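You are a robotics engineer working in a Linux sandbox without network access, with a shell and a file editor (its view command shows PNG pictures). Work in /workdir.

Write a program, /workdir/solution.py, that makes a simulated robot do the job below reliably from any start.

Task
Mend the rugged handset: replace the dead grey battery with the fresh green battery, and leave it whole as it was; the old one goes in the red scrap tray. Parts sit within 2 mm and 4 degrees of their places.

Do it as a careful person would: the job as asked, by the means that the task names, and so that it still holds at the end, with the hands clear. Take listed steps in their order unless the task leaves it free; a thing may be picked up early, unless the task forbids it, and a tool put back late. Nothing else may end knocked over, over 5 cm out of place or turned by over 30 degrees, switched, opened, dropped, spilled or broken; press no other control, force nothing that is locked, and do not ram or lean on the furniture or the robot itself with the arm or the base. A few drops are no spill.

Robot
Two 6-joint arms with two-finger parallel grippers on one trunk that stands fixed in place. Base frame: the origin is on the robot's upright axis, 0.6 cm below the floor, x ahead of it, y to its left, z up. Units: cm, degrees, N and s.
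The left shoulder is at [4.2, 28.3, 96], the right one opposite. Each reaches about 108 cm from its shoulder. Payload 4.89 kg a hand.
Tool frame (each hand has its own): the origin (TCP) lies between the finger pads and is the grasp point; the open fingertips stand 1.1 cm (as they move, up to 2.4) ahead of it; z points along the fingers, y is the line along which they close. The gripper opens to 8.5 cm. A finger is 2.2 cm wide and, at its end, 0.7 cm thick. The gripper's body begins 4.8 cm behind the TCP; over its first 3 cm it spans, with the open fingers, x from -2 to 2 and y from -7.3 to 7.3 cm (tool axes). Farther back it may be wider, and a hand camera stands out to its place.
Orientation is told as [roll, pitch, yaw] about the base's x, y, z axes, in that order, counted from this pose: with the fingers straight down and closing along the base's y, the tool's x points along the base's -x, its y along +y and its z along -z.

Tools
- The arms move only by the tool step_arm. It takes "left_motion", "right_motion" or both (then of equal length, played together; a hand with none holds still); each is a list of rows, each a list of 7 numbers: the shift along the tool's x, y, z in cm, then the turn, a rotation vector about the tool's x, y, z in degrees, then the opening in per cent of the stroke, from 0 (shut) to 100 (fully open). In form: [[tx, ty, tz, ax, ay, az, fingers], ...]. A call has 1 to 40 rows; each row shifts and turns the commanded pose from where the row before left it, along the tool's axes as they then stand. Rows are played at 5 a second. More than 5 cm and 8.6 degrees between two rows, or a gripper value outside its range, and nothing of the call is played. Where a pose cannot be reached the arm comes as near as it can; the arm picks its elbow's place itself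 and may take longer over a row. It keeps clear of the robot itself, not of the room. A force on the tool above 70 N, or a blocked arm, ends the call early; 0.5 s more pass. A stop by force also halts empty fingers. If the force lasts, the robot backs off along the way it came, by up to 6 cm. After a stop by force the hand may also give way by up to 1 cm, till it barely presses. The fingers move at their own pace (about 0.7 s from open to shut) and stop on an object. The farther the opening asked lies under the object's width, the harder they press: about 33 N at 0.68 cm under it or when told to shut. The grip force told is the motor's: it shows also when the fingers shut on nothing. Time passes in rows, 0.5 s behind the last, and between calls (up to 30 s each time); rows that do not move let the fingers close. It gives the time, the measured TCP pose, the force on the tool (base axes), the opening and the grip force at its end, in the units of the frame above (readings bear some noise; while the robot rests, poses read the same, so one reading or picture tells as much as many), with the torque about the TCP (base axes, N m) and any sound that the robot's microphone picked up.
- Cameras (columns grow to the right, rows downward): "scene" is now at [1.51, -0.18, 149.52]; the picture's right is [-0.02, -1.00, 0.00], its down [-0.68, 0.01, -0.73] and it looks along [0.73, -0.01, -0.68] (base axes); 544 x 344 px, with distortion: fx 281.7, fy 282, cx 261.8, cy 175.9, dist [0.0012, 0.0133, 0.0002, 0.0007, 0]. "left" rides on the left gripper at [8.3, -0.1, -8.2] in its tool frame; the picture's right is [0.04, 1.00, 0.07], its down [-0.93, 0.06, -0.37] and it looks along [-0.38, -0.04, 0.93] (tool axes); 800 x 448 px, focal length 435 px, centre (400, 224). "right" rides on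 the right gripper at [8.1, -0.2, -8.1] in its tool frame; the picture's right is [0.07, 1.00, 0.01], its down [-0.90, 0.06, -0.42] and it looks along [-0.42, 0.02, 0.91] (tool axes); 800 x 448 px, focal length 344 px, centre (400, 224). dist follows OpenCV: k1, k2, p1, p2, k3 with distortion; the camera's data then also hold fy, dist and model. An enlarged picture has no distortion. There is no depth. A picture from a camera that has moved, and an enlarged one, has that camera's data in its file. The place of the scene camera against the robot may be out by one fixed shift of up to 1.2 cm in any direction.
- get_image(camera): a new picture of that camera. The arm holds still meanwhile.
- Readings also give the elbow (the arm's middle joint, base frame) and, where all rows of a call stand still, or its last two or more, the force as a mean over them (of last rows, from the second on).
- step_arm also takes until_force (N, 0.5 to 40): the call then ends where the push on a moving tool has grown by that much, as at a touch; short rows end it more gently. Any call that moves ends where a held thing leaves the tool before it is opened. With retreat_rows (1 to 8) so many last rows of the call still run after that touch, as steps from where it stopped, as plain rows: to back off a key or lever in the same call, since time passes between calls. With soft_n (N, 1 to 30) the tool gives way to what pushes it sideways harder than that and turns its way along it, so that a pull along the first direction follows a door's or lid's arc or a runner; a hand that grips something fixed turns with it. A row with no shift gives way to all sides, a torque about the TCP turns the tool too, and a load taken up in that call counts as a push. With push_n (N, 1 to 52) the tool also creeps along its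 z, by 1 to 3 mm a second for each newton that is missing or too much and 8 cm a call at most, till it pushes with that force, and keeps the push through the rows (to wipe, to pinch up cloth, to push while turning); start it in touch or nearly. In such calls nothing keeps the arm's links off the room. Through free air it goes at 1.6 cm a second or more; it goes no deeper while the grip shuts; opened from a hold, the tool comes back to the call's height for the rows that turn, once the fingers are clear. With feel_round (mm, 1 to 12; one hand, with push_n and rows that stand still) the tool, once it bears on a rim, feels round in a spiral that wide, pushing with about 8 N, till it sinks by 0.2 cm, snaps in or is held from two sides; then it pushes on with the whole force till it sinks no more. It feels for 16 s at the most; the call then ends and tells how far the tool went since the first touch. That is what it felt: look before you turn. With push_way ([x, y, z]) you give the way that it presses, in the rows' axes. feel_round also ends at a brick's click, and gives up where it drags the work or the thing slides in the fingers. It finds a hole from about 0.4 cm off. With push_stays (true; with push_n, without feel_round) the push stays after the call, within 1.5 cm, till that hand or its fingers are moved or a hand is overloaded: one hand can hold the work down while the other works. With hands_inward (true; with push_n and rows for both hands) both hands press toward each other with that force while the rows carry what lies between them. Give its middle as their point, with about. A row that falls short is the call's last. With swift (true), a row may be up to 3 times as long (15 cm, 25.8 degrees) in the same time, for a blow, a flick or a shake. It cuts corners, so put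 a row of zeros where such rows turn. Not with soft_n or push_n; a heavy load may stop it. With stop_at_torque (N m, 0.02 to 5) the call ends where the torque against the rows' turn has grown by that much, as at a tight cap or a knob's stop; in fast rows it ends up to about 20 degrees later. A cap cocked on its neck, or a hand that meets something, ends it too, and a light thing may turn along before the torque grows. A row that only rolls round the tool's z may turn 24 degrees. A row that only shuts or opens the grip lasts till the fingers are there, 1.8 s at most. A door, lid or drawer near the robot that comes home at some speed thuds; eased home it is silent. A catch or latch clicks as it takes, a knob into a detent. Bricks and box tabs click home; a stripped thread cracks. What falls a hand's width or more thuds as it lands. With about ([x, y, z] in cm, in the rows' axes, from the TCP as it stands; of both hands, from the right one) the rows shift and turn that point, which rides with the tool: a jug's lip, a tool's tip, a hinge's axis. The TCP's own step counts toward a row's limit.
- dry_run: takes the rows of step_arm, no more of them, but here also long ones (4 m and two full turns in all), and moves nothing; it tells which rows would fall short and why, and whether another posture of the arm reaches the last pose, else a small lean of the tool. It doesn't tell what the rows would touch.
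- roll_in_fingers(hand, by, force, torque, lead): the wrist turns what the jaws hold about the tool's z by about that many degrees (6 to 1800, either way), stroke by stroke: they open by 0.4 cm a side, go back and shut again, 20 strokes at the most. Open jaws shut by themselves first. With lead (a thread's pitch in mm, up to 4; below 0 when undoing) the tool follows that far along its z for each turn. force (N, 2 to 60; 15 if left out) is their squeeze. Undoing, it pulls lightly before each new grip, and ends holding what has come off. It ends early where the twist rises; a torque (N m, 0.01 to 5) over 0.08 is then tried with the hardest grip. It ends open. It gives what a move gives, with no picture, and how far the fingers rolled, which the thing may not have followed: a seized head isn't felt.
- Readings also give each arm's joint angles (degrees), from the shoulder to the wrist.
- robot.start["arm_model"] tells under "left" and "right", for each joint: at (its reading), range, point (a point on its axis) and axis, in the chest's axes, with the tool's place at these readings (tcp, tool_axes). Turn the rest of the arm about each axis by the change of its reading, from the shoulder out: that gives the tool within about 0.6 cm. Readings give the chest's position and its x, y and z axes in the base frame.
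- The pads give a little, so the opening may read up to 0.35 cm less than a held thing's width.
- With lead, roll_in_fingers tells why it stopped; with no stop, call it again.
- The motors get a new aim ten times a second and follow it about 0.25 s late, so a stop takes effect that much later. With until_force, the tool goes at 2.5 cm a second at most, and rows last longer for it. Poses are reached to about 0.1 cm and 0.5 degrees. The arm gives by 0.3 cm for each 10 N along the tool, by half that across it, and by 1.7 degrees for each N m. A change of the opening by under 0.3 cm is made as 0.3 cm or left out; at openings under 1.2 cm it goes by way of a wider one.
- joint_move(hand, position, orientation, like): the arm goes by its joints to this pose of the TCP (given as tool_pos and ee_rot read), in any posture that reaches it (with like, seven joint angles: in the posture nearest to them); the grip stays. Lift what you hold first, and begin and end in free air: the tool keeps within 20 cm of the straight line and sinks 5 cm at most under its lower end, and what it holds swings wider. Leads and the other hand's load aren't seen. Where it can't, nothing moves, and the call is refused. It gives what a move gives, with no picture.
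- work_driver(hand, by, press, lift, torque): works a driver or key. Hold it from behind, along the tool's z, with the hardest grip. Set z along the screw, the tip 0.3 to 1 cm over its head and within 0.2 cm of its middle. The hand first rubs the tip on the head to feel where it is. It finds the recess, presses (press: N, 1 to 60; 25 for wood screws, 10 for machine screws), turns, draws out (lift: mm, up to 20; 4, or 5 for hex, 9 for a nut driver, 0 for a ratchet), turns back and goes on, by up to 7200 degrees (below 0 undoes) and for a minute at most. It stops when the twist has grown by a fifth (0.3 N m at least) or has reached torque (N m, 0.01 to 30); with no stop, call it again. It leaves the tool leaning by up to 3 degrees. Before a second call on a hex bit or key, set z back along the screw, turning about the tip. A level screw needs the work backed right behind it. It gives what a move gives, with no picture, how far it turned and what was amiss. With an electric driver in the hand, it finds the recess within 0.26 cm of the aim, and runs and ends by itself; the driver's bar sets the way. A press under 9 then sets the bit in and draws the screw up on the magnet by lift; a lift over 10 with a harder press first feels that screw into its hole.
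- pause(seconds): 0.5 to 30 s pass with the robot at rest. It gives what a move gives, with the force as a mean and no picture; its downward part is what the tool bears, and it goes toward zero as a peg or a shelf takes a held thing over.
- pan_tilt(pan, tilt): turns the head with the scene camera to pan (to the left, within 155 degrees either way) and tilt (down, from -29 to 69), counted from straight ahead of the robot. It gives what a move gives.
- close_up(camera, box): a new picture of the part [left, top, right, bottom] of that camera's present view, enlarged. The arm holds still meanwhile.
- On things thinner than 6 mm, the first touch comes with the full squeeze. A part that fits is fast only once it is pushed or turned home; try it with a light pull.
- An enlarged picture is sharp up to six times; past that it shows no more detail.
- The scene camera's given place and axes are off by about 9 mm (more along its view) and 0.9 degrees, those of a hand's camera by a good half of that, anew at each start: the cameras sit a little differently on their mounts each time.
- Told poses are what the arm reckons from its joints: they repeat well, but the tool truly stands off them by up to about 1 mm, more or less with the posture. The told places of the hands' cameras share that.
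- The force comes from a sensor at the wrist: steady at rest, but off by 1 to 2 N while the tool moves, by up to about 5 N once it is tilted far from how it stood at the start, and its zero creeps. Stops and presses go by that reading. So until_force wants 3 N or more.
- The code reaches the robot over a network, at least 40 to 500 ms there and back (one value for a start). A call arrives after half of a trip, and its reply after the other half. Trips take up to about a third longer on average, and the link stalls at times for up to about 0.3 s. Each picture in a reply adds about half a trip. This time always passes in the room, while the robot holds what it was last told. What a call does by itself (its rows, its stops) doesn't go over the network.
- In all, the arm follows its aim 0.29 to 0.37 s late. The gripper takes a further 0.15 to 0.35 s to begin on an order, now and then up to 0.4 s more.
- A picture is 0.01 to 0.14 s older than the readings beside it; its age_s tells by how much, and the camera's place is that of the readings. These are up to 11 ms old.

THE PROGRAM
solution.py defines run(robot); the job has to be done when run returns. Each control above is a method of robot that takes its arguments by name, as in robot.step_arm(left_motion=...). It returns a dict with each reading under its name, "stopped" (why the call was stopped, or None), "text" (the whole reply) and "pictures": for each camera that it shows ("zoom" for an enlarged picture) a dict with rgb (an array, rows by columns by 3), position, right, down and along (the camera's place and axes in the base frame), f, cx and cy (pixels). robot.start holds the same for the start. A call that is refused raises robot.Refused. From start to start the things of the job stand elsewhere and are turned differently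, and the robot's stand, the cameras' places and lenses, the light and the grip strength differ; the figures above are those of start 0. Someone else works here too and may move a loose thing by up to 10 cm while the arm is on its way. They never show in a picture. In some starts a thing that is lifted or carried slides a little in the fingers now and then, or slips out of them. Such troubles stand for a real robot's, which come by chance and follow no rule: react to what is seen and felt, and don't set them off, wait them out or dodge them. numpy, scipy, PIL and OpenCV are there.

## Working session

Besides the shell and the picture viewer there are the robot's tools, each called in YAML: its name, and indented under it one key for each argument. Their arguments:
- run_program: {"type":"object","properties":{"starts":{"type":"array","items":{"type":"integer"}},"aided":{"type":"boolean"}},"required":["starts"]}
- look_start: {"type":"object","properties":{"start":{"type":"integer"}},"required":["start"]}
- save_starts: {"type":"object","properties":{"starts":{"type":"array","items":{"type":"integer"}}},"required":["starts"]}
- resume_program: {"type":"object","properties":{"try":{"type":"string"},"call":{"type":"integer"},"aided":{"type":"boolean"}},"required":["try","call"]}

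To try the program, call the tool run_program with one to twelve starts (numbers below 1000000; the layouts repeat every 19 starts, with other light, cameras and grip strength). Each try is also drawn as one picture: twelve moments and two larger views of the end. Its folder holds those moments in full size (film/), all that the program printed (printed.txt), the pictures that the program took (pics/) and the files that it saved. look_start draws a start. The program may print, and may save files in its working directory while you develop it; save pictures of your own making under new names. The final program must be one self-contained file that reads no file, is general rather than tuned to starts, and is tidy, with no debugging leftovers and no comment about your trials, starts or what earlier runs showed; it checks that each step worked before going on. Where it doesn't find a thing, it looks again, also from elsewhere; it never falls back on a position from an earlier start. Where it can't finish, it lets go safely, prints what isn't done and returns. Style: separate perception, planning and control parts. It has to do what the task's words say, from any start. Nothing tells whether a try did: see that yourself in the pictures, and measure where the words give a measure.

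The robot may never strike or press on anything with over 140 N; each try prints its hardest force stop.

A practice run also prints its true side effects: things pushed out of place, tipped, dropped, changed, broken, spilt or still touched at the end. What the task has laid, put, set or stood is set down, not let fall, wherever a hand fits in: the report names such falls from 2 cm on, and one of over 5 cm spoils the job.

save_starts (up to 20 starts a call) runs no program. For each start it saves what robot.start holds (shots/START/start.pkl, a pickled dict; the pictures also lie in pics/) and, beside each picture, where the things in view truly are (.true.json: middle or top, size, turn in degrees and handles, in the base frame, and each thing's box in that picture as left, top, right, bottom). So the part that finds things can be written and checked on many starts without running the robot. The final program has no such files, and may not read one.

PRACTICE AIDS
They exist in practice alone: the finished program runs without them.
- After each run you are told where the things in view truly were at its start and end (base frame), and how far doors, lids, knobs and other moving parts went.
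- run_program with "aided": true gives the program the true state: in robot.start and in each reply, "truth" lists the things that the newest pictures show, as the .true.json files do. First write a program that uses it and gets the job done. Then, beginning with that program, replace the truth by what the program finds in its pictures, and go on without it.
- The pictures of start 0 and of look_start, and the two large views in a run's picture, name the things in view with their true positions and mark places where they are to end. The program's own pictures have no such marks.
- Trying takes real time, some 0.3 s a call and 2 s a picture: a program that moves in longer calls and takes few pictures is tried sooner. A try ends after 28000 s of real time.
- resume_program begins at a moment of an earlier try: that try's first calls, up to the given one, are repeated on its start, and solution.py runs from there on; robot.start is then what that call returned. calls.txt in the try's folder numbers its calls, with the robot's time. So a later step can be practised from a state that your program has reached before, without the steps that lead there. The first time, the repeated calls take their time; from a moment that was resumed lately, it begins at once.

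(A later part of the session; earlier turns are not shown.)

run_program:
  starts: [38,50,39,43,47,52,53,55]
  aided: true

```text
start 38: the program ran to its end; ended at 579 s after 318 calls; force stops 0; side effects: none; picture: runs/022_start38/film.png
truly, at the start (base frame, cm): fresh green battery middle [71.6, 4.0, 75.0], turned 88.0 degrees; yellow battery cover middle [84.3, 9.4, 78.1], turned -76.0 degrees; cell tray top [86.3, -7.8, 75.0], turned -82.0 degrees; blue lead middle [68.1, 40.2, 74.8]; blue plug middle [76.4, 46.3, 75.3], turned -87.0 degrees; white lead middle [68.2, 55.5, 74.8]; blue plug middle [81.6, 43.5, 75.2], turned -60.0 degrees
truly, at the end (base frame, cm): fresh green battery middle [84.1, 10.5, 78.0], turned -76.0 degrees; yellow battery cover middle [84.3, 9.4, 78.1], turned -76.0 degrees; dead grey battery middle [86.3, -7.8, 75.4], turned -82.0 degrees; cell tray top [86.3, -7.8, 75.0], turned -82.0 degrees
Done:
d48 d25 d0 f180 f17 f19

start 50: the program ran to its end; ended at 508 s after 269 calls; force stops 0; side effects: none; picture: runs/022_start50/film.png
truly, at the start (base frame, cm): fresh green battery middle [51.1, 16.2, 74.8], turned -17.0 degrees; yellow battery cover middle [65.2, 3.4, 78.1], turned -75.0 degrees; cell tray top [66.4, -17.8, 74.7], turned -81.0 degrees; leaflet middle [86.9, 16.0, 87.2], turned -84.0 degrees; blue plug middle [58.9, 34.8, 75.0], turned -30.0 degrees; blue plug middle [60.9, 41.9, 75.0], turned -88.0 degrees; blue lead middle [49.6, 33.6, 74.5]; red scrap tray middle [66.4, -17.8, 75.6], turned -81.0 degrees; white plug middle [61.8, 50.8, 74.8], turned -31.0 degrees; white lead middle [49.9, 47.8, 74.5]; white plug middle [55.6, 55.2,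 74.8], turned -86.0 degrees
truly, at the end (base frame, cm): fresh green battery middle [64.9, 4.5, 78.0], turned -75.0 degrees; yellow battery cover middle [65.2, 3.4, 78.1], turned -75.0 degrees; dead grey battery middle [66.4, -17.7, 75.2], turned 9.0 degrees; cell tray top [66.4, -17.8, 74.7], turned -81.0 degrees
Done:
d22 d25 f30 f19 slip f0

start 39: the program ran to its end; ended at 474 s after 241 calls; force stops 0; side effects: none; picture: runs/022_start39/film.png
truly, at the start (base frame, cm): fresh green battery middle [40.3, 14.3, 74.5], turned -176.0 degrees; yellow battery cover middle [56.1, 9.5, 77.8], turned -77.0 degrees; cell tray top [59.7, -8.2, 74.4], turned -88.0 degrees; blue plug middle [54.4, 45.8, 74.7], turned -81.0 degrees; blue plug middle [54.0, 47.5, 74.7], turned -60.0 degrees; red scrap tray middle [59.7, -8.2, 75.3], turned -88.0 degrees; blue lead middle [42.5, 47.4, 74.2]; white plug middle [48.4, 59.3, 74.5], turned -97.0 degrees; leaflet middle [75.8, 21.1, 87.0], turned -81.0 degrees; white plug middle [51.6, 64.0, 74.5], turned -68.0 degrees; white lead middle [39.5, 60.4, 74.2]
truly, at the end (base frame, cm): fresh green battery middle [55.9, 10.7, 77.6], turned -78.0 degrees; yellow battery cover middle [56.1, 9.5, 77.8], turned -77.0 degrees; dead grey battery middle [59.8, -8.1, 74.9], turned -178.0 degrees; cell tray top [59.7, -8.2, 74.4], turned -88.0 degrees
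Done:
d16 d13 f49 f0 slip f4

start 43: the program ran to its end; ended at 546 s after 283 calls; force stops 0; side effects: none; picture: runs/022_start43/film.png
truly, at the start (base frame, cm): fresh green battery middle [63.5, 18.7, 74.8], turned 125.0 degrees; yellow battery cover middle [64.8, 1.8, 78.3], turned -104.0 degrees; cell tray top [56.5, -17.8, 74.7], turned -93.0 degrees; blue plug middle [75.5, 36.0, 74.9], turned -98.0 degrees; blue lead middle [70.6, 43.5, 74.6]; red scrap tray middle [56.5, -17.8, 75.5], turned -93.0 degrees; white lead middle [69.9, 51.0, 74.5]; white plug middle [80.0, 44.8, 74.8], turned -80.0 degrees; blue plug middle [84.8, 39.4, 74.9], turned -83.0 degrees; white plug middle [78.1, 50.0, 74.8], turned -156.0 degrees; leaflet middle [89.6, 0.2, 87.9], turned -99.0 degrees
truly, at the end (base frame, cm): fresh green battery middle [65.1, 3.1, 78.2], turned -104.0 degrees; yellow battery cover middle [64.8, 1.8, 78.3], turned -104.0 degrees; dead grey battery middle [56.4, -17.8, 75.2], turned -3.0 degrees; cell tray top [56.5, -17.9, 74.7], turned -93.0 degrees
Done:
d0 d0 slip f0 f3 f180

start 47: the program ran to its end; ended at 462 s after 252 calls; force stops 0; side effects: none; picture: runs/022_start47/film.png
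truly, at the start (base frame, cm): fresh green battery middle [46.0, 15.9, 75.4], turned 161.0 degrees; yellow battery cover middle [56.2, -10.3, 78.7], turned -97.0 degrees; cell tray top [53.6, -29.3, 75.3], turned -78.0 degrees; blue lead middle [54.5, 23.5, 75.2]; blue plug middle [66.7, 24.5, 75.6], turned -97.0 degrees; blue plug middle [66.1, 26.0, 75.6], turned -98.0 degrees; white lead middle [61.9, 34.1, 75.2]; leaflet middle [76.8, -7.9, 88.1], turned -90.0 degrees; red scrap tray middle [53.6, -29.3, 76.2], turned -78.0 degrees; white plug middle [72.5, 34.7, 75.5], turned -64.0 degrees; white plug middle [70.7, 40.7, 75.5], turned -30.0 degrees
truly, at the end (base frame, cm): fresh green battery middle [56.3, -9.1, 78.6], turned -97.0 degrees; yellow battery cover middle [56.2, -10.3, 78.7], turned -97.0 degrees; dead grey battery middle [53.7, -29.3, 75.8], turned -78.0 degrees; cell tray top [53.6, -29.3, 75.3], turned -78.0 degrees
Done:
d33 d0 [fingers did not get down be] f90 f12 f0

start 52: the program ran to its end; ended at 518 s after 278 calls; force stops 0; side effects: none; picture: runs/022_start52/film.png
truly, at the start (base frame, cm): fresh green battery middle [67.8, 11.6, 74.8], turned -93.0 degrees; yellow battery cover middle [61.7, -1.4, 78.2], turned -146.0 degrees; cell tray top [45.9, -11.1, 74.7], turned -139.0 degrees; red scrap tray middle [45.9, -11.1, 75.6], turned -139.0 degrees; leaflet middle [78.3, -23.1, 88.6], turned -150.0 degrees
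truly, at the end (base frame, cm): fresh green battery middle [62.8, -0.8, 78.0], turned -146.0 degrees; yellow battery cover middle [61.7, -1.4, 78.2], turned -146.0 degrees; dead grey battery middle [45.9, -11.2, 75.2], turned -139.0 degrees; cell tray top [45.8, -11.2, 74.7], turned -139.0 degrees
Done:
d167 d166 f180 f180 f14 f0

start 53: the program ran to its end; ended at 269 s after 136 calls; force stops 0; side effects: none; picture: runs/022_start53/film.png
truly, at the start (base frame, cm): fresh green battery middle [52.5, 6.0, 73.7], turned 70.0 degrees; yellow battery cover middle [45.0, -11.6, 77.3], turned -95.0 degrees; cell tray top [40.2, -29.3, 73.6], turned -101.0 degrees; red scrap tray middle [40.2, -29.3, 74.5], turned -101.0 degrees; blue plug middle [57.0, 24.4, 73.9], turned -142.0 degrees; blue lead middle [46.8, 26.0, 73.4]; blue plug middle [58.6, 31.0, 73.9], turned -64.0 degrees; leaflet middle [68.7, -17.1, 86.8], turned -90.0 degrees; white plug middle [49.4, 34.4, 73.7], turned -116.0 degrees; white plug middle [53.8, 41.4, 73.7], turned -97.0 degrees
truly, at the end (base frame, cm): fresh green battery middle [29.8, -24.7, 73.7], turned -95.0 degrees; yellow battery cover middle [32.6, -10.0, 73.9], turned -95.0 degrees; dead grey battery middle [40.2, -26.9, 74.1], turned 170.0 degrees; cell tray top [40.2, -29.2, 73.6], turned -101.0 degrees; red scrap tray middle [40.2, -29.2, 74.5], turned -101.0 degrees; leaflet middle [68.7, -17.1, 86.8], turned -90.0 degrees
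Stopped: too many setbacks. Not done: lay the fresh battery in the handset; put the cover back on.
The hand did not get all the way back: the arm fell short of its goal
slip d0 d0 f24 [arm fell short of its goal] [arm fell short of its goal] [arm fell short of its goal] [arm fell short of its goal] [arm fell short of its goal] [arm fell short of its goal] [arm fell short of its goal] [arm fell short of its goal] [arm fell short of its goal] [arm fell short of its goal] [arm fell short of its goal] [arm fell short of its goal] [arm fell short of its goal]

start 55: the program ran to its end; ended at 628 s after 305 calls; force stops 0; side effects: none; picture: runs/022_start55/film.png
truly, at the start (base frame, cm): fresh green battery middle [71.6, 19.7, 75.0], turned -171.0 degrees; yellow battery cover middle [57.3, -4.1, 78.6], turned -129.0 degrees; cell tray top [42.4, -17.8, 74.9], turned -117.0 degrees; red scrap tray middle [42.4, -17.8, 75.7], turned -117.0 degrees; leaflet middle [81.8, -14.0, 87.4], turned -130.0 degrees; blue lead middle [75.4, 28.3, 74.7]
truly, at the end (base frame, cm): fresh green battery middle [58.1, -3.1, 78.5], turned -129.0 degrees; yellow battery cover middle [57.3, -4.1, 78.6], turned -129.0 degrees; dead grey battery middle [42.5, -17.5, 75.4], turned 63.0 degrees; cell tray top [42.4, -17.8, 74.9], turned -117.0 degrees
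Done:
d180 d15 f0 f161 f41 slip f0
```

```bash
cd /workdir && ls && wc -l src/*.py && cat src/00_head.py src/10_parts.py
```

```text
data
dev
pics
runs
shots
solution.py
src
start0
tmp
tools
  135 src/00_head.py
  148 src/10_parts.py
  388 src/20_perception.py
  102 src/21_survey.py
  271 src/30_planning.py
  347 src/40_control.py
  155 src/50_job.py
 1546 total
"""Replace the battery of a rugged handset that is clamped in a vice.

The cover is pulled off and laid on the mat, the dead battery is set down in the
scrap tray, the fresh one is laid in the bay, and the cover is snapped on again.

Lengths are in cm, angles in degrees and forces in N. A pose is a 4 x 4 matrix, in
the base frame unless its name says otherwise. A part's frame lies in its middle,
with x toward its window or contacts and z out of its printed face.
"""
from collections import namedtuple
from functools import partial
from itertools import product

import cv2
import numpy as np
from numpy.lib.stride_tricks import sliding_window_view
from scipy.ndimage import gaussian_filter1d, maximum_filter1d
from scipy.spatial.transform import Rotation


class Setback(Exception):
    """A step went wrong in a way that a new look and a new try may mend."""


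class Stuck(Exception):
    """The job cannot be finished."""


# ======================================================================================
# Geometry
# ======================================================================================

UP = np.array([0.0, 0.0, 1.0])
# Turns a part over; also leads from a part's frame to that of a tool above it.
FLIP = np.diag([1.0, -1.0, -1.0, 1.0])


def rigid(rotation=np.eye(3), place=(0.0, 0.0, 0.0)):
    pose = np.eye(4)
    pose[:3, :3], pose[:3, 3] = rotation, place
    return pose


def shift(x=0.0, y=0.0, z=0.0):
    return rigid(place=(x, y, z))


def spin(vector):
    """The rotation matrix of a rotation vector."""
    return cv2.Rodrigues(np.radians(np.asarray(vector, float)))[0]


def spin_vector(rotation):
    return Rotation.from_matrix(rotation[:3, :3]).as_rotvec(degrees=True)


def level(place, heading=0.0):
    """A pose with z up and x toward the heading."""
    return rigid(spin(UP * heading), place)


def nudged(pose, step):
    """The pose after a step (shift, then rotation vector) along its own axes."""
    return pose @ rigid(spin(step[3:6]), step[:3])


def raised(pose, height):
    return shift(z=height) @ pose


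def turned(pose, vector):
    """The pose turned about its own origin by a rotation vector in base axes."""
    return rigid(spin(vector) @ pose[:3, :3], pose[:3, 3])


def inverse(pose):
    back = pose[:3, :3].T
    return rigid(back, -back @ pose[:3, 3])


def mapped(pose, points):
    return np.asarray(points, float) @ pose[:3, :3].T + pose[:3, 3]


def unit(vectors):
    return vectors / (np.linalg.norm(vectors, axis=-1, keepdims=True) + 1e-12)


def wrapped(angle):
    return (angle + 180.0) % 360.0 - 180.0


def heading_of(pose):
    return np.degrees(np.arctan2(pose[1, 0], pose[0, 0]))


def angle_between(a, b):
    return np.degrees(np.arctan2(np.linalg.norm(np.cross(a, b)), np.dot(a, b)))


def swing(a, b):
    """The shortest rotation vector that turns direction a into b."""
    return unit(np.cross(a, b)) * angle_between(a, b)


def tilt_of(pose):
    return angle_between(pose[:3, 2], UP)


def laid_flat(pose):
    """The pose with its most upright axis made vertical."""
    axis = pose[:3, np.abs(pose[2, :3]).argmax()]
    return turned(pose, swing(axis * np.sign(axis[2]), UP))


def distance(a, b):
    return np.linalg.norm(a[:3, 3] - b[:3, 3])


def near(a, b, length, angle):
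    return distance(a, b) <= length and np.linalg.norm(spin_vector(inverse(a) @ b)) <= angle


class Box(namedtuple("Box", "pose size")):
    def points(self):
        """A lattice that fills the box, corners included."""
        ticks = [np.linspace(-side / 2, side / 2, int(side / 1.5) + 2) for side in self.size]
        return mapped(self.pose, list(product(*ticks)))

    def distances(self, points):
        """Signed distances of points from the box; below zero inside it."""
        over = np.abs(mapped(inverse(self.pose), points)) - np.asarray(self.size) / 2
        return np.linalg.norm(np.maximum(over, 0), axis=-1) + np.minimum(over.max(axis=-1), 0)


# ======================================================================================
# The parts, at their nominal size
# ======================================================================================

Mark = namedtuple("Mark", "outline colour crisp")
Edges = namedtuple("Edges", "points tangents outward contrast weight")


def oblong(x0, x1, y0, y1, radius=0.0):
    """The outline of a rectangle with rounded corners, anticlockwise."""
    centres = [(x1 - radius, y1 - radius), (x0 + radius, y1 - radius),
               (x0 + radius, y0 + radius), (x1 - radius, y0 + radius)]
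    arc = np.linspace(0, np.pi / 2, 7 if radius else 1)
    return np.array([(x + radius * np.cos(a), y + radius * np.sin(a))
                     for k, (x, y) in enumerate(centres) for a in arc + k * np.pi / 2])


def disc(x, y, radius):
    return oblong(x - radius, x + radius, y - radius, y + radius, radius)


def walk(outline, spacing):
    """Evenly spaced points of an outline, clear of its corners, and their tangents."""
    loop = np.vstack([outline, outline[:1]])
    run = np.r_[0, np.cumsum(np.linalg.norm(np.diff(loop, axis=0), axis=1) + 1e-9)]
    stations = np.arange(spacing / 2, run[-1], spacing)
    before, points, after = (
        np.column_stack([np.interp((stations + d) % run[-1], run, side) for side in loop.T])
        for d in (-0.05, 0.0, 0.05))
    smooth = np.linalg.norm(after - before, axis=1) > 0.0975
    return points[smooth], unit(after - before)[smooth]


class Part:
    """A slab with rounded corners, with marks on its top face and a plain underside.
    `greenness` is the range of green's share in its colour, under any light."""

    def __init__(self, name, size, corner, colour, greenness, marks, scale):
        self.name, self.greenness = name, greenness
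        self.size = np.array(size) * scale
        self.length, self.width, self.height = self.size
        self.colour = np.array(colour, float)
        self.marks = [m._replace(outline=np.float32(m.outline) * scale) for m in marks]
        self.outline = oblong(-self.length / 2, self.length / 2,
                              -self.width / 2, self.width / 2, corner * scale)
        self.rim = self._edges(*walk(self.outline, self.length / 36), (0, 0, 0), 0.6)
        self.corners = self._corner_edges()
        self.print = Edges(*map(np.concatenate, zip(
            *(self._mark_edges(mark) for mark in self.marks if mark.crisp))))

    def box(self, pose):
        return Box(pose, self.size)

    def colour_at(self, point):
        for mark in reversed(self.marks):
            if cv2.pointPolygonTest(np.float32(mark.outline), tuple(point), False) >= 0:
                return mark.colour
        return self.colour

    def _edges(self, points, tangents, contrast, weight):
        count = len(points)
        tangents = np.c_[tangents, np.zeros(count)]
        return Edges(np.c_[points, np.full(count, self.height / 2)], tangents,
                     np.cross(tangents, UP), np.broadcast_to(contrast, (count, 3)),
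                     np.full(count, weight))

    def _corner_edges(self):
        heights = np.linspace(-0.3, 0.3, 5) * self.height
        points = np.array([(*corner, z) for corner, z in product(self.outline[3::7], heights)])
        return Edges(points, np.tile(UP, (20, 1)), unit(np.sign(points) * (1, 1, 0)),
                     np.zeros((20, 3)), np.full(20, 0.6))

    def _mark_edges(self, mark):
        points, tangents = walk(mark.outline, self.length / 55)
        outward = tangents[:, ::-1] * (1, -1)
        inside, outside = (np.array([self.colour_at(p) for p in points + d * outward], float)
                           for d in (-0.03, 0.03))
        shown = (inside == mark.colour).all(axis=1) & (inside != outside).any(axis=1)
        shown &= (np.abs(points) < self.size[:2] / 2 - 0.05).all(axis=1)
        return self._edges(points[shown], tangents[shown], unit(outside - inside)[shown], 1.0)

    def wireframe(self):
        """Points on the twelve edges of its box, their tangents, and the normals of their faces."""
        rows = []
        for axis, count in enumerate((6, 4, 1)):
            along, first, second = np.roll(np.eye(3), -axis, axis=0)
            for share, a, b in product((np.arange(count) + 0.5) / count - 0.5, (-1, 1), (-1, 1)):
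                point = (share * along + (a * first + b * second) / 2) * self.size
                rows.append((point, along, a * first, b * second))
        return np.array(rows).transpose(1, 0, 2)

    def drawing(self, density):
        """The top face at so many pixels a cm; columns run along x and rows along y."""
        fine = 8
        shape = 2 * np.round((self.size[:2] / 2 - 0.15) * density - 0.5).astype(int) + 1
        canvas = np.full((shape[1] * fine, shape[0] * fine, 3), self.colour, np.float32)
        for mark in self.marks:
            pixels = (mark.outline * density + shape / 2) * fine - 0.5
            cv2.fillPoly(canvas, [np.round(pixels).astype(np.int32)], mark.colour)
        small = cv2.resize(canvas, tuple(shape), interpolation=cv2.INTER_AREA)
        return cv2.GaussianBlur(small, (0, 0), 0.6)


def make_cover(scale):
    dark = (45, 45, 45)
    marks = [Mark(oblong(x - 0.14, x + 0.14, -2.0, 2.0, 0.13), dark, True)
             for x in np.linspace(-5.2, -0.4, 7)]
    marks.append(Mark(oblong(3.7, 5.5, -0.9, 0.9), dark, True))
    return Part("cover", (13.2, 5.6, 1.2), 1.1, (205, 155, 35), (0.32, 0.52), marks, scale)


def make_battery(name, body, greenness, ink, blemishes, scale):
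    def lettering(share, *bounds):
        return Mark(oblong(*bounds), tuple(np.add(body, share * np.subtract(ink, body))), False)

    marks = [lettering(0.65, -1.95, 0.71, 0.77, 1.45), lettering(0.4, -2.55, 1.32, 0.08, 0.33),
             lettering(0.25, -1.97, 0.74, -0.47, -0.27), *blemishes,
             Mark([(1.4, 0.5), (1.4, -0.5), (2.2, 0.0)], ink, True),
             Mark(oblong(2.36, 2.92, -1.9, 1.9), (40, 40, 42), True)]
    marks += [Mark(oblong(2.59, 3.0, y - 0.13, y + 0.13), (165, 130, 55), True)
              for y in (0.6, 1.0, 1.4)]
    return Part(name, (6.0, 4.0, 0.95), 0.2, body, greenness, marks, scale)


def make_fresh_battery(scale):
    return make_battery("fresh battery", (50, 140, 70), (0.368, 1.0), (220, 220, 220), [], scale)


def make_dead_battery(scale):
    stain = (150, 105, 55)
    blemishes = [Mark(disc(-1.1, -0.9, 0.8), stain, True), Mark(disc(-1.8, -0.4, 0.6), stain, True),
                 Mark(oblong(-0.64, 1.22, -1.63, -0.75), (165, 75, 70), False)]
    return make_battery("dead battery", (140, 140, 140), (0.28, 0.376), (45, 45, 45),
                        blemishes, scale)


# In the frame of the fitted cover: the middle of the battery, the height of the mat, and the
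# vice with the open handset as blocks (x from, x to, half width, top).
BAY_MIDDLE = (-1.2, 0.0, -0.125)
MAT_LEVEL = -3.8
VICE_BLOCKS = [(-10.2, 10.2, 4.2, -2.8), (-8.4, 8.4, 2.4, -0.8), (8.4, 11.6, 0.8, -0.8),
               (-6.6, 6.6, 2.8, -0.6), (3.8, 5.4, 0.8, 0.6), (-6.3, -3.0, 2.5, -0.3),
               (0.5, 6.3, 2.5, -0.3)]
COVER_AREA = 85.0
TRAY_SIZE, TRAY_WALL = np.array([9.6, 12.5, 2.5]), 0.35
BACKDROP_LEAN = 28.0
```

```bash
cd /workdir && cat src/30_planning.py src/40_control.py
```

```text
# ======================================================================================
# Planning
# ======================================================================================

STROKE = 8.5
FINGER_PLAY = 1.0     # how much wider than a part the fingers open
TIP_GAP = 0.1         # how far above a part's foot the gripping fingertips end
HEADROOM = 1.2        # kept between all that moves and all that it passes
MAX_LEAN = 58.0       # of the tool from the vertical

# `hold` is the part's pose in the tool's frame, and `top` the part's own direction that is up
# when it is set down. The grades say how that leaves it; only a square grasp suits the handset.
Grasp = namedtuple("Grasp", "hold width top grade")
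PRINT_DOWN, ON_EDGE, PRINT_UP, SQUARE = range(4)
Posture = namedtuple("Posture", "stretch roll link")


def tip_reach(opening):
    """How far the fingertips stand ahead of the TCP."""
    return np.interp(opening, (0.0, 2.0, 3.5, 4.5, 5.5, 6.5, 7.5, 8.5),
                     (2.40, 2.43, 2.31, 2.18, 2.00, 1.77, 1.48, 1.10))


def hand_points(opening):
    """Points on the fingers, the gripper's body and the camera, in the tool's frame."""
    profile = [(0, 0), (0.4, 0), (0.8, 0), (0.8, 0.9), (0.9, 1.8), (1.6, 2.6), (2.5, 4.0), (3.1, 5.5), (3.1, 7.0)]
    fingers = [(x, side * (opening / 2 + out), tip_reach(opening) - back)
               for x, side, (out, back) in product((-1.2, 0, 1.2), (-1, 1), profile)]
    return np.array([*fingers, *product((-2, 2), (-7.3, 7.3), (-5.5, -9)),
                     *product((-4.5, 4.5), (-4.5, 0, 4.5), (-8, -16)),
                     *product((6, 10.5), (-2.3, 0, 2.3), (-7, -11))])


def same_fingertips(a, b):
    tips = shift(z=tip_reach(STROKE / 2))
    return distance(a @ tips, b @ tips) < 1.2 and abs(a[:3, 1] @ b[:3, 1]) > 0.9


def backed_off(tool, length):
    """The tool drawn back so that its camera still looks at what was between the fingers."""
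    return tool @ shift(-min(0.2 * length, 1.5), 0, -length)


def viewpoint(place, heading, height):
    """The pose of a tool, `height` over a place, whose camera looks at it."""
    return level(place, heading) @ shift(0.42 * height - 4.8, 0, height) @ FLIP


class Reach:
    """What one arm can do with its elbow up."""

    WRIST_TO_TCP, WRIST_LINK, SIDESTEP = 24.2, 10.0, 13.4
    MAX_STRETCH, MAX_ROLL = 80.5, 168.0

    def __init__(self, start, side):
        self.shoulder = np.add(start["chest position"], start["arm_model"][side]["point"][0])
        self.sidestep = self.SIDESTEP * np.sign(self.shoulder[1])

    def posture(self, tool):
        """The span of upper arm and forearm, the last joint's angle, and the wrist link's way."""
        wrist = mapped(tool, (0, 0, -self.WRIST_TO_TCP)) - self.shoulder
        bearing = np.arctan2(wrist[1], wrist[0]) + np.arcsin(self.sidestep / max(np.hypot(*wrist[:2]), 14))
        sideways = np.array([-np.sin(bearing), np.cos(bearing), 0])
        link = unit(np.cross(tool[:3, 2], sideways))
        return Posture(np.linalg.norm(wrist + self.sidestep * sideways - self.WRIST_LINK * link),
                       np.degrees(np.arctan2(-link @ tool[:3, 1], -link @ tool[:3, 0])), link)

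    def wrist_points(self, tool):
        """Points on the housings of the wrist's joints."""
        ball = 6.5 * unit(np.array(list(product((-1, 0, 1), repeat=3))))
        outer = mapped(tool, (0, 0, -self.WRIST_TO_TCP))
        return np.concatenate([outer + ball, outer - self.WRIST_LINK * self.posture(tool).link + ball])

    def covers(self, tool):
        """Whether the arm can work at that pose, and look at it from farther back."""
        postures = self.posture(tool), self.posture(backed_off(tool, 8))
        return all(p.stretch < self.MAX_STRETCH and abs(p.roll) < self.MAX_ROLL for p in postures)

    def outward(self, pose):
        return unit((pose[:3, 3] - self.shoulder) * (1, 1, 0))

    def drawn_in(self, tool):
        """The pose moved toward the shoulder until the arm is long enough for it."""
        for _ in range(60):
            if self.posture(tool).stretch < self.MAX_STRETCH:
                break
            tool = shift(*-self.outward(tool)) @ tool
        return tool

    def blend(self, start, goal):
        """Poses along a straight way that turn in the direction that the wrist allows."""
        roll = UP * (self.posture(start).roll - self.posture(goal).roll)
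        rest = spin_vector(start[:3, :3].T @ goal[:3, :3] @ spin(-roll))
        count = int(max(distance(start, goal) / 3, np.linalg.norm(roll + rest) / 8)) + 2
        return [rigid(start[:3, :3] @ spin(rest * t) @ spin(roll * t), (start + (goal - start) * t)[:3, 3])
                for t in np.linspace(0, 1, count)]

    def strain(self, bench):
        """How ill the arm suits the work on this bench."""
        tools = [raised(pose, 2) @ FLIP for pose in bench.places.values()]
        misses = 100 * (not self.covers(tools[0])) + 20 * sum(not self.covers(tool) for tool in tools)
        if bench.tray is not None:
            tools.append(bench.tray @ FLIP)
        return misses + max(abs(self.posture(tool).stretch - 50) for tool in tools)


class Bench:
    """What is known of the things on the bench, and the ways and places that are free."""

    def __init__(self, overview, home, scale):
        self.home = home
        self.cover, self.dead, self.fresh = (
            make(scale) for make in (make_cover, make_dead_battery, make_fresh_battery))
        self.vice = [Box(home @ shift(scale * (x0 + x1) / 2, 0, scale * (top + MAT_LEVEL) / 2),
                         scale * np.array([x1 - x0, 2 * half, top - MAT_LEVEL]))
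                     for x0, x1, half, top in VICE_BLOCKS]
        facing_robot = home[:2, 1] @ home[:2, 3] < 0
        self.mat = Mat(overview, home @ level((0, 0, MAT_LEVEL * scale), 180 * facing_robot))
        self.backdrop = self.mat.backdrop()
        self.front = heading_of(self.mat.plane) - 90
        self.tray = locate_tray(overview, self.mat.height)
        self.bay = home @ shift(*np.multiply(BAY_MIDDLE, scale))
        self.places = {self.cover: home, self.dead: self.bay}
        (score, pose), = match_print(overview, self.fresh, raised(self.mat.plane, self.fresh.height / 2), 42)
        if score > 0.7:
            self.places[self.fresh] = pose
        self.blocked_spots, self.failed_grips = [], []

    def tray_boxes(self):
        """The tray's floor and its four walls."""
        if self.tray is None:
            return []
        faces = np.array([(0, 0, -1), (1, 0, 0), (-1, 0, 0), (0, 1, 0), (0, -1, 0)])
        return [Box(self.tray @ shift(*face * (TRAY_SIZE - TRAY_WALL) / 2),
                    np.where(face, TRAY_WALL, TRAY_SIZE)) for face in faces]

    def in_tray(self, part):
        return Box(self.tray, TRAY_SIZE + (0, 0, 0.4)).distances(part.box(self.places[part]).points()).max() < 0

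    def things(self, but=None):
        parts = [part.box(pose) for part, pose in self.places.items() if part is not but]
        return self.vice + self.tray_boxes() + parts

    def clearance(self, points, but=None):
        """The least distance of each set of points from all that stands on the bench."""
        boxes = self.things(but) + self.backdrop
        return np.min([box.distances(points).min(axis=-1) for box in boxes], axis=0)

    def bears(self, part, pose, slack=0.7):
        """Whether a part could rest so: squarely on the mat, or propped by another thing."""
        points = part.box(pose).points()
        height = points[:, 2].min() - self.mat.height
        gap = min(box.distances(points).min() for box in self.things(part))
        square = height < slack and near(pose, laid_flat(pose), 1, 12)
        return min(height, gap) > -slack and (square or gap < slack)

    def route(self, poses, body, load=None):
        """The poses raised just enough for the body's points to pass over everything."""
        lifts = np.arange(0, 10, 0.25)
        heights = []
        for pose in poses:
            points = mapped(pose, body) + lifts[:, None, None] * UP
            free = self.clearance(points, load) > HEADROOM
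            free &= points[..., 2].min(axis=1) > self.mat.height + HEADROOM + 0.5
            heights.append(pose[2, 3] + lifts[free].min(initial=lifts[-1]))
        return [raised(pose, height - pose[2, 3]) for pose, height in zip(poses, maximum_filter1d(heights, 3))]


def grasp_options(part):
    """Ways to take a part by two of its edges, from either face: [(cost, grasp), ...]."""
    options = []
    for flip, turn, lean, offset, depth in product(
            (0, 180), (0, 90, 180, 270), (0, 15, -15, 28, -28, -40, -52), (0, 0.25, -0.25), (1, 0.65)):
        length, width = part.size[1::-1] if turn % 180 else part.size[:2]
        if width + FINGER_PLAY > STROKE:
            continue
        face = rigid(spin((flip, 0, 0)) @ spin(UP * turn))
        drop = part.height * depth - TIP_GAP - 1.1 * abs(np.sin(np.radians(lean)))
        tips = nudged(face, (offset * length, 0, part.height / 2 - drop, 0, lean, 0))
        hold = inverse(tips @ FLIP @ shift(z=-tip_reach(width)))
        cost = (turn % 180) / 30 + (turn > 0) + abs(lean) / 6 + 8 * abs(offset) + 15 * (1 - depth)
        if not flip:
            top, grade = UP, PRINT_UP if cost else SQUARE
        elif lean < -45:
            top, grade = -face[:3, 0], ON_EDGE
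        else:
            top, grade = -UP, PRINT_DOWN
        options.append((cost, Grasp(hold, width, top, grade)))
    return options


def room_for(bench, reach, part, pose, grasp):
    """How far the open hand and the wrist stay from other things, on their way to a part."""
    tool = pose @ inverse(grasp.hold)
    if tilt_of(tool @ FLIP) > MAX_LEAN or not reach.covers(tool):
        return -np.inf
    hand = hand_points(grasp.width + FINGER_PLAY)
    points = np.concatenate([reach.wrist_points(tool), reach.wrist_points(backed_off(tool, 8)),
                             *(mapped(tool @ shift(z=-back), hand) for back in (0.1, 1.3, 2.5))])
    room, over_mat = bench.clearance(points, part), points[:, 2].min() - bench.mat.height
    return room if over_mat > 0 else min(room, over_mat)


def plan_grasp(bench, reach, part, pose, favourite=None):
    """The plainest grasp that has room, or None. Parts for the handset must get their print up."""
    def merit(option):
        cost, grasp = option
        tool = pose @ inverse(grasp.hold)
        cost += 8 * sum(same_fingertips(tool, other) for other in bench.failed_grips) ** 2
        if part is not bench.dead:
            cost += 25 * max(PRINT_UP - grasp.grade, 0)
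        if favourite and near(grasp.hold, favourite.hold, 0.01, 1):
            cost -= 4
        return cost + max(tilt_of(tool @ FLIP) - 40, 0) / 3

    best, least = None, np.inf
    for option in sorted(grasp_options(part), key=merit):
        if merit(option) >= least:
            break
        room = room_for(bench, reach, part, pose, option[1])
        cost = merit(option) + (20 - 80 * room if room < 0 else 0)
        if cost < least:
            best, least = option[1], cost
    return best


def standing(part, grasp, now, height):
    """The pose in which a held part would rest on a level surface under it."""
    pose = turned(now, swing(now[:3, :3] @ grasp.top, UP))
    return raised(pose, height - part.box(pose).points()[:, 2].min())


def plan_spot(bench, reach, part, grasp, now):
    """A pose on the bare mat for a held part, from which it can be taken with a better grasp."""
    rest = standing(part, grasp, now, bench.mat.height)
    align = heading_of(bench.home) - heading_of(rest @ inverse(grasp.hold))
    lane = np.linspace(bench.places[bench.fresh][:3, 3], bench.home[:3, 3], 12)

    def cost(option):
        place, turn = option
        in_lane = part is not bench.fresh and np.linalg.norm(lane - place, axis=1).min() < 10
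        return (np.linalg.norm(place - now[:3, 3]) + 0.3 * np.linalg.norm(place - bench.home[:3, 3])
                + abs(wrapped(align + turn)) / 8 + 8 * in_lane + 2 * max(32 - place[0], 0))

    options = sorted(product(bench.mat.bare_places(), range(0, 360, 45)), key=cost)
    for room, (place, turn) in product((2.5, 0.8), options):
        spot = turned(rigid(rest[:3, :3], (*place[:2], rest[2, 3])), UP * (align + turn))
        body = part.box(spot).points()
        if (bench.mat.margin(body) > room
                and all(distance(spot, other) > part.length for other in bench.blocked_spots)
                and bench.clearance(body, part) > room
                and room_for(bench, reach, part, spot, grasp) > room):
            regrasp = plan_grasp(bench, reach, part, spot)
            if regrasp and (part is bench.dead or regrasp.grade > min(grasp.grade, PRINT_UP)):
                return spot
    raise Stuck(f"there is no free place for the {part.name}")


def plan_tray_spot(bench, reach, part, grasp, now):
    """A pose on the tray's floor for a held part; it leans only where the arm is too short."""
    flat = turned(now, swing(now[:3, 2] * np.sign(-grasp.hold[2, 2]), UP))
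    align = wrapped(2 * (heading_of(bench.tray) - heading_of(flat @ inverse(grasp.hold)))) / 2
    for lean, turn in product(range(0, 48, 4), (0, 180, 90, -90)):
        spot = turned(rigid(flat[:3, :3], bench.tray[:3, 3]), UP * (align + turn))
        spot = turned(spot, np.cross(reach.outward(spot), UP) * lean)
        spot = raised(spot, bench.mat.height + TRAY_WALL - part.box(spot).points()[:, 2].min())
        if room_for(bench, reach, part, raised(spot, 0.3 + lean / 50), grasp) > 0:
            return spot
    raise Setback(f"the {part.name} cannot be laid in the scrap tray as it is held")


# ======================================================================================
# Control
# ======================================================================================

FINGERS_DOWN = np.diag([-1.0, 1.0, -1.0])
MAX_ROWS, MAX_ROW_TURN = 40, 8.4
TOUCH_FORCE, MAX_PRESS = 5.0, 52.0


class Head:
    """The scene camera."""

    def __init__(self, robot):
        self.robot = robot

    def views(self):
        """A picture from where the head stands, then pictures with the head turned."""
        for aim in (None, (0, 52), (35, 52), (-35, 52), (0, 35)):
            if aim:
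                self.robot.pan_tilt(pan=aim[0], tilt=aim[1])
            picture = self.robot.get_image(camera="scene")["pictures"]["scene"]
            yield View(picture, camera_pose(picture))

    def close_up(self, view, place, radius):
        half = np.minimum(radius * view.density(place) / view.shape[0], 0.5) * view.shape
        middle = np.clip(view.project(place), half, view.shape - half)
        box = [int(edge) for edge in (*(middle - half), *(middle + half))]
        picture = self.robot.close_up(camera="scene", box=box)["pictures"]["zoom"]
        return View(picture, camera_pose(picture))


class Arm:
    """One arm with its gripper and its camera. Every move starts from the measured pose."""

    def __init__(self, robot, side):
        self.robot, self.side = robot, side
        self.reach = Reach(robot.start, side)
        self.mount = np.eye(4)
        self._read(robot.start)
        self.opening = STROKE

    def _read(self, reply):
        turn = Rotation.from_euler("xyz", reply[f"{self.side}_ee_rot"], degrees=True)
        self.pose = rigid(turn.as_matrix() @ FINGERS_DOWN, reply[f"{self.side}_tool_pos"])
        self.width = reply[f"{self.side}_gripper_width"]
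        self.push = reply[f"{self.side}_force"][2]
        self.stopped, self.report = reply["stopped"], reply["text"]

    def _play(self, steps, **options):
        rows = [[*map(float, step), float(100 * self.opening / STROKE)] for step in steps]
        for first in range(0, len(rows), MAX_ROWS):
            options[f"{self.side}_motion"] = rows[first:first + MAX_ROWS]
            self._read(self.robot.step_arm(**options))
            if self.stopped:
                break

    def _steps(self, waypoints, pace):
        steps = []
        for start, goal in zip([self.pose, *waypoints], waypoints):
            way = inverse(start) @ goal
            turn = spin_vector(way)
            count = int(max(distance(start, goal) / pace, np.linalg.norm(turn) / MAX_ROW_TURN)) + 1
            steps += [np.r_[spin(-turn * k / count) @ way[:3, 3], turn] / count for k in range(count)]
        return steps

    def move(self, *waypoints, pace=4.5):
        self._play([*self._steps(waypoints, pace), np.zeros(6)])
        if self.stopped or not near(self.pose, waypoints[-1], 2.0, 5):
            raise Setback(self.stopped or "the arm fell short of its goal")

    def sweep_to(self, goal):
        """Go straight through free air, as near to the goal as the arm reaches."""
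        self.move(*self.reach.blend(self.pose, self.reach.drawn_in(goal))[1:])

    def feel(self, goal, pace):
        """Move toward the goal; True if a touch ended the move."""
        self._play(self._steps([goal], pace), until_force=TOUCH_FORCE)
        return bool(self.stopped)

    def grip(self, opening):
        if abs(opening - self.opening) > 0.01:
            self.opening = opening
            self._play(np.zeros((2, 6)))

    def park(self):
        """Go up and back, out of the scene camera's sight."""
        place = self.reach.shoulder * (1, 1.1, 1) + (24, 0, 22)
        self.sweep_to(raised(self.pose, place[2] - 2 - self.pose[2, 3]))
        self.sweep_to(rigid(FINGERS_DOWN, place))

    def view(self):
        picture = self.robot.get_image(camera=self.side)["pictures"][self.side]
        return View(picture, camera_pose(picture) @ self.mount)

    def touch_top(self, part, pose, doubt):
        """Touch the middle of a level part with shut fingers; returns the height of its top."""
        contact = raised(pose, part.height / 2 + tip_reach(0)) @ FLIP
        self.grip(0)
        self.move(raised(contact, doubt))
        if not self.feel(raised(contact, -doubt), 0.11):
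            raise Setback(f"the {part.name} was not felt where it was seen")
        return self.pose[2, 3] - tip_reach(0)


class Hand:
    """Finds, takes, carries and sets down parts with one arm, and checks each of these."""

    def __init__(self, arm, bench):
        self.arm, self.bench = arm, bench
        self.load = self.grasp = None

    def travel(self, goal):
        """Go to the goal or, where things are close under it, to a pose above it."""
        body = hand_points(self.arm.width)
        if self.load:
            body = np.concatenate([body, self.load.box(self.grasp.hold).points()])
        way = self.bench.route(self.arm.reach.blend(self.arm.pose, goal), body, self.load)
        self.arm.move(way[0], *way, pace=3.0 if self.load else 4.5)

    # ---- Finding

    def stations(self, last):
        """Places to look at: where a thing was last known to be, then all over the mat."""
        mat = self.bench.mat
        if last is not None:
            yield np.r_[last[:2, 3], mat.height]
        for x, y in ((0, 0), (0, -16), (18, -16), (18, 2), (-20, 2), (-20, -16), (-36, -6)):
            yield mapped(mat.plane, (x, y, 0))

    def look_round(self, place):
        """Pictures of a place from high above it, from three sides."""
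        self.arm.grip(STROKE)
        for turn in (70, 0, -70):
            self.travel(self.arm.reach.drawn_in(viewpoint(place, self.bench.front + turn, 20)))
            yield self.arm.view()

    def note(self, part, pose):
        """Keep a pose that a picture gave, if the part can lie there."""
        if pose is None or not -0.7 < pose[2, 3] - self.bench.mat.height < 8:
            return False
        self.bench.places[part] = pose
        return True

    def search(self, part):
        possible = partial(self.bench.bears, part)
        for place in self.stations(self.bench.places.get(part)):
            if self.note(part, locate_fallen(list(self.look_round(place)), part, place, possible)):
                return
        raise Stuck(f"the {part.name} is nowhere to be seen")

    def search_tray(self):
        for place in self.stations(self.bench.tray):
            for view in self.look_round(place):
                self.bench.tray = locate_tray(view, self.bench.mat.height)
                if self.bench.tray is not None:
                    return
        raise Stuck("the scrap tray is nowhere to be seen")

    def confirm(self, part):
        """Look at a part that should be in view; True if it lies about where it was expected."""
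        expected = self.bench.places[part]
        if self.note(part, relocate(self.arm.view(), part, expected)):
            return near(self.bench.places[part], expected, 1.5, 8)
        self.search(part)
        return False

    def inspect(self, part):
        """Take a close look at a part that lies level."""
        self.arm.grip(STROKE)
        self.travel(backed_off(raised(self.bench.places[part], 2) @ FLIP, 8))
        self.confirm(part)

    # ---- Taking

    def choose_grasp(self, part, favourite=None):
        grasp = plan_grasp(self.bench, self.arm.reach, part, self.bench.places[part], favourite)
        if grasp is None:
            raise Stuck(f"the {part.name} is out of reach")
        return grasp

    def approach(self, part):
        """Bring the open fingers close over a part, following it if it has been moved."""
        grasp = self.choose_grasp(part)
        for attempt in range(7):
            tool = inverse(grasp.hold)
            self.arm.grip(grasp.width + FINGER_PLAY)
            self.travel(backed_off(self.bench.places[part] @ tool, 8))
            steady = self.confirm(part)
            better = self.choose_grasp(part, grasp)
            if steady and (attempt > 2 or near(better.hold, grasp.hold, 0.01, 1)):
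                self.arm.move(self.bench.places[part] @ tool @ shift(z=-2.5), pace=1.5)
                if self.confirm(part):
                    return grasp
                better = self.choose_grasp(part)
            grasp = better
        raise Setback(f"the {part.name} is not where it was seen")

    def take(self, part, grasp):
        """Grip the part as deep as may be: feel for what it lies on, and shut just above that."""
        arm = self.arm
        tool = self.bench.places[part] @ inverse(grasp.hold)
        spare = tip_reach(grasp.width) - tip_reach(arm.opening) + TIP_GAP
        if arm.feel(tool @ shift(z=-1.4), 0.4) or arm.feel(tool @ shift(z=spare + 0.4), 0.14):
            felt = arm.pose @ shift(z=-spare)
            if (inverse(felt) @ tool)[2, 3] > 0.4:
                self.bench.failed_grips.append(tool)
                raise Setback(f"the fingers did not get down beside the {part.name}")
            tool = felt
        arm.move(tool)
        arm.grip(0)
        if abs(arm.width - grasp.width) > 0.3:
            self.bench.failed_grips.append(tool)
            arm.grip(grasp.width + FINGER_PLAY)
            raise Setback(f"the fingers did not close on the {part.name}")
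        self.load, self.grasp = part, grasp

    def holding(self):
        return self.load is not None and abs(self.arm.width - self.grasp.width) < 0.45

    def check_load(self):
        """See how the part sits in the fingers; returns its pose."""
        pose = None
        if self.holding():
            pose = locate_held(self.arm.view(), self.load, self.arm.pose @ self.grasp.hold)
        if pose is None:
            raise Setback(f"the {self.load.name} has slipped")
        self.grasp = self.grasp._replace(hold=inverse(self.arm.pose) @ pose)
        return pose

    def pick(self, part):
        self.take(part, self.approach(part))

    def pick_square(self, part):
        """Take a part as the handset needs it, after laying it out afresh if need be."""
        for _ in range(5):
            self.pick(part)
            if self.grasp.grade == SQUARE:
                return
            self.lay_aside()
        raise Setback(f"the {part.name} cannot be taken squarely")

    def pull_loose(self):
        """Draw the gripped part straight up, out of its catches."""
        arm, start = self.arm, self.arm.pose
        arm.move(raised(start, 1.7), pace=0.2)
        if distance(arm.pose, start) < 1.0:
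            name = self.load.name
            self.let_go()
            raise Setback(f"the {name} did not come loose")

    # ---- Setting down

    def carry(self, spot):
        self.travel(spot @ inverse(self.grasp.hold))

    def lower(self, spot, tolerance):
        """Lower the held part toward a pose until it rests; True if it got that low."""
        for height, pace in ((1.4, 0.5), (0.7, 0.2), (-0.7, 0.1)):
            self.check_load()
            if self.arm.feel(raised(spot, height) @ inverse(self.grasp.hold), pace):
                return self.check_load()[2, 3] - spot[2, 3] < tolerance
        return False

    def let_go(self):
        self.bench.places[self.load] = self.arm.pose @ self.grasp.hold
        self.load = None
        self.arm.grip(self.grasp.width + FINGER_PLAY)
        self.withdraw()

    def withdraw(self):
        self.arm.move(self.arm.pose @ shift(z=-2.5), self.arm.reach.drawn_in(backed_off(self.arm.pose, 8)), pace=2)

    def lay_aside(self):
        """Set the held part down on a free place of the mat."""
        part = self.load
        spot = plan_spot(self.bench, self.arm.reach, part, self.grasp, self.arm.pose @ self.grasp.hold)
        self.carry(spot)
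        if not self.lower(spot, 0.4):
            self.bench.blocked_spots.append(spot)
            raise Setback(f"something lies where the {part.name} was to go")
        self.let_go()
        self.confirm(part)

    def lay_in_tray(self):
        """Set the held part down in the scrap tray, following the tray if it has been moved."""
        bench, part = self.bench, self.load

        def spot():
            return plan_tray_spot(bench, self.arm.reach, part, self.grasp, self.arm.pose @ self.grasp.hold)

        for _ in range(4):
            self.carry(raised(spot(), TRAY_SIZE[2] + 0.7))
            expected, tray = bench.tray, locate_tray(self.arm.view(), bench.mat.height)
            bench.tray = tray
            if tray is None or distance(tray, expected) < 1.0:
                break
        if tray is None or not self.lower(spot(), 0.5):
            bench.tray = None
            raise Setback("the scrap tray is not where it was seen")
        self.let_go()
        bench.places[part] = laid_flat(bench.places[part])
        self.confirm(part)

    def insert(self, seat, tolerance):
        """Lay the held part into its seat on the handset; where it rides up, try close by."""
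        part = self.load
        self.carry(seat)
        self.check_load()
        if self.grasp.hold[2, 3] + part.height / 2 < tip_reach(self.grasp.width) - 0.08:
            raise Setback(f"the fingertips stand out below the {part.name}")
        for x, y in ((0, 0), (0, 0), (0.12, 0), (-0.12, 0), (0, 0.12), (0, -0.12)):
            if self.lower(seat @ shift(x, y), tolerance):
                self.let_go()
                self.confirm(part)
                return
            self.arm.move(raised(self.arm.pose, 1.6))
        raise Setback(f"the {part.name} did not go into its seat")

    def press_home(self, part, seat):
        """Press on a part, a little harder each time, until it is heard to snap in."""
        arm = self.arm
        arm.touch_top(part, seat, 0.8)
        for _ in range(14):
            if "snap" in arm.report or arm.push > MAX_PRESS:
                break
            arm.move(raised(arm.pose, -0.2))
        snapped = "snap" in arm.report
        arm.move(raised(arm.pose, 2.5))
        if not snapped and arm.touch_top(part, seat, 0.8) > seat[2, 3] + part.height / 2 + 0.08:
            raise Setback(f"the {part.name} did not snap in")
        self.withdraw()
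        arm.grip(STROKE)
        self.confirm(part)

    def recover(self):
        """End with an empty hand, clear of the work, and with its last load found."""
        if self.holding():
            self.lay_aside()
            return
        lost, self.load = self.load, None
        if lost:
            self.bench.places[lost] = self.arm.pose @ self.grasp.hold
        self.withdraw()
        if lost:
            self.search(lost)
```

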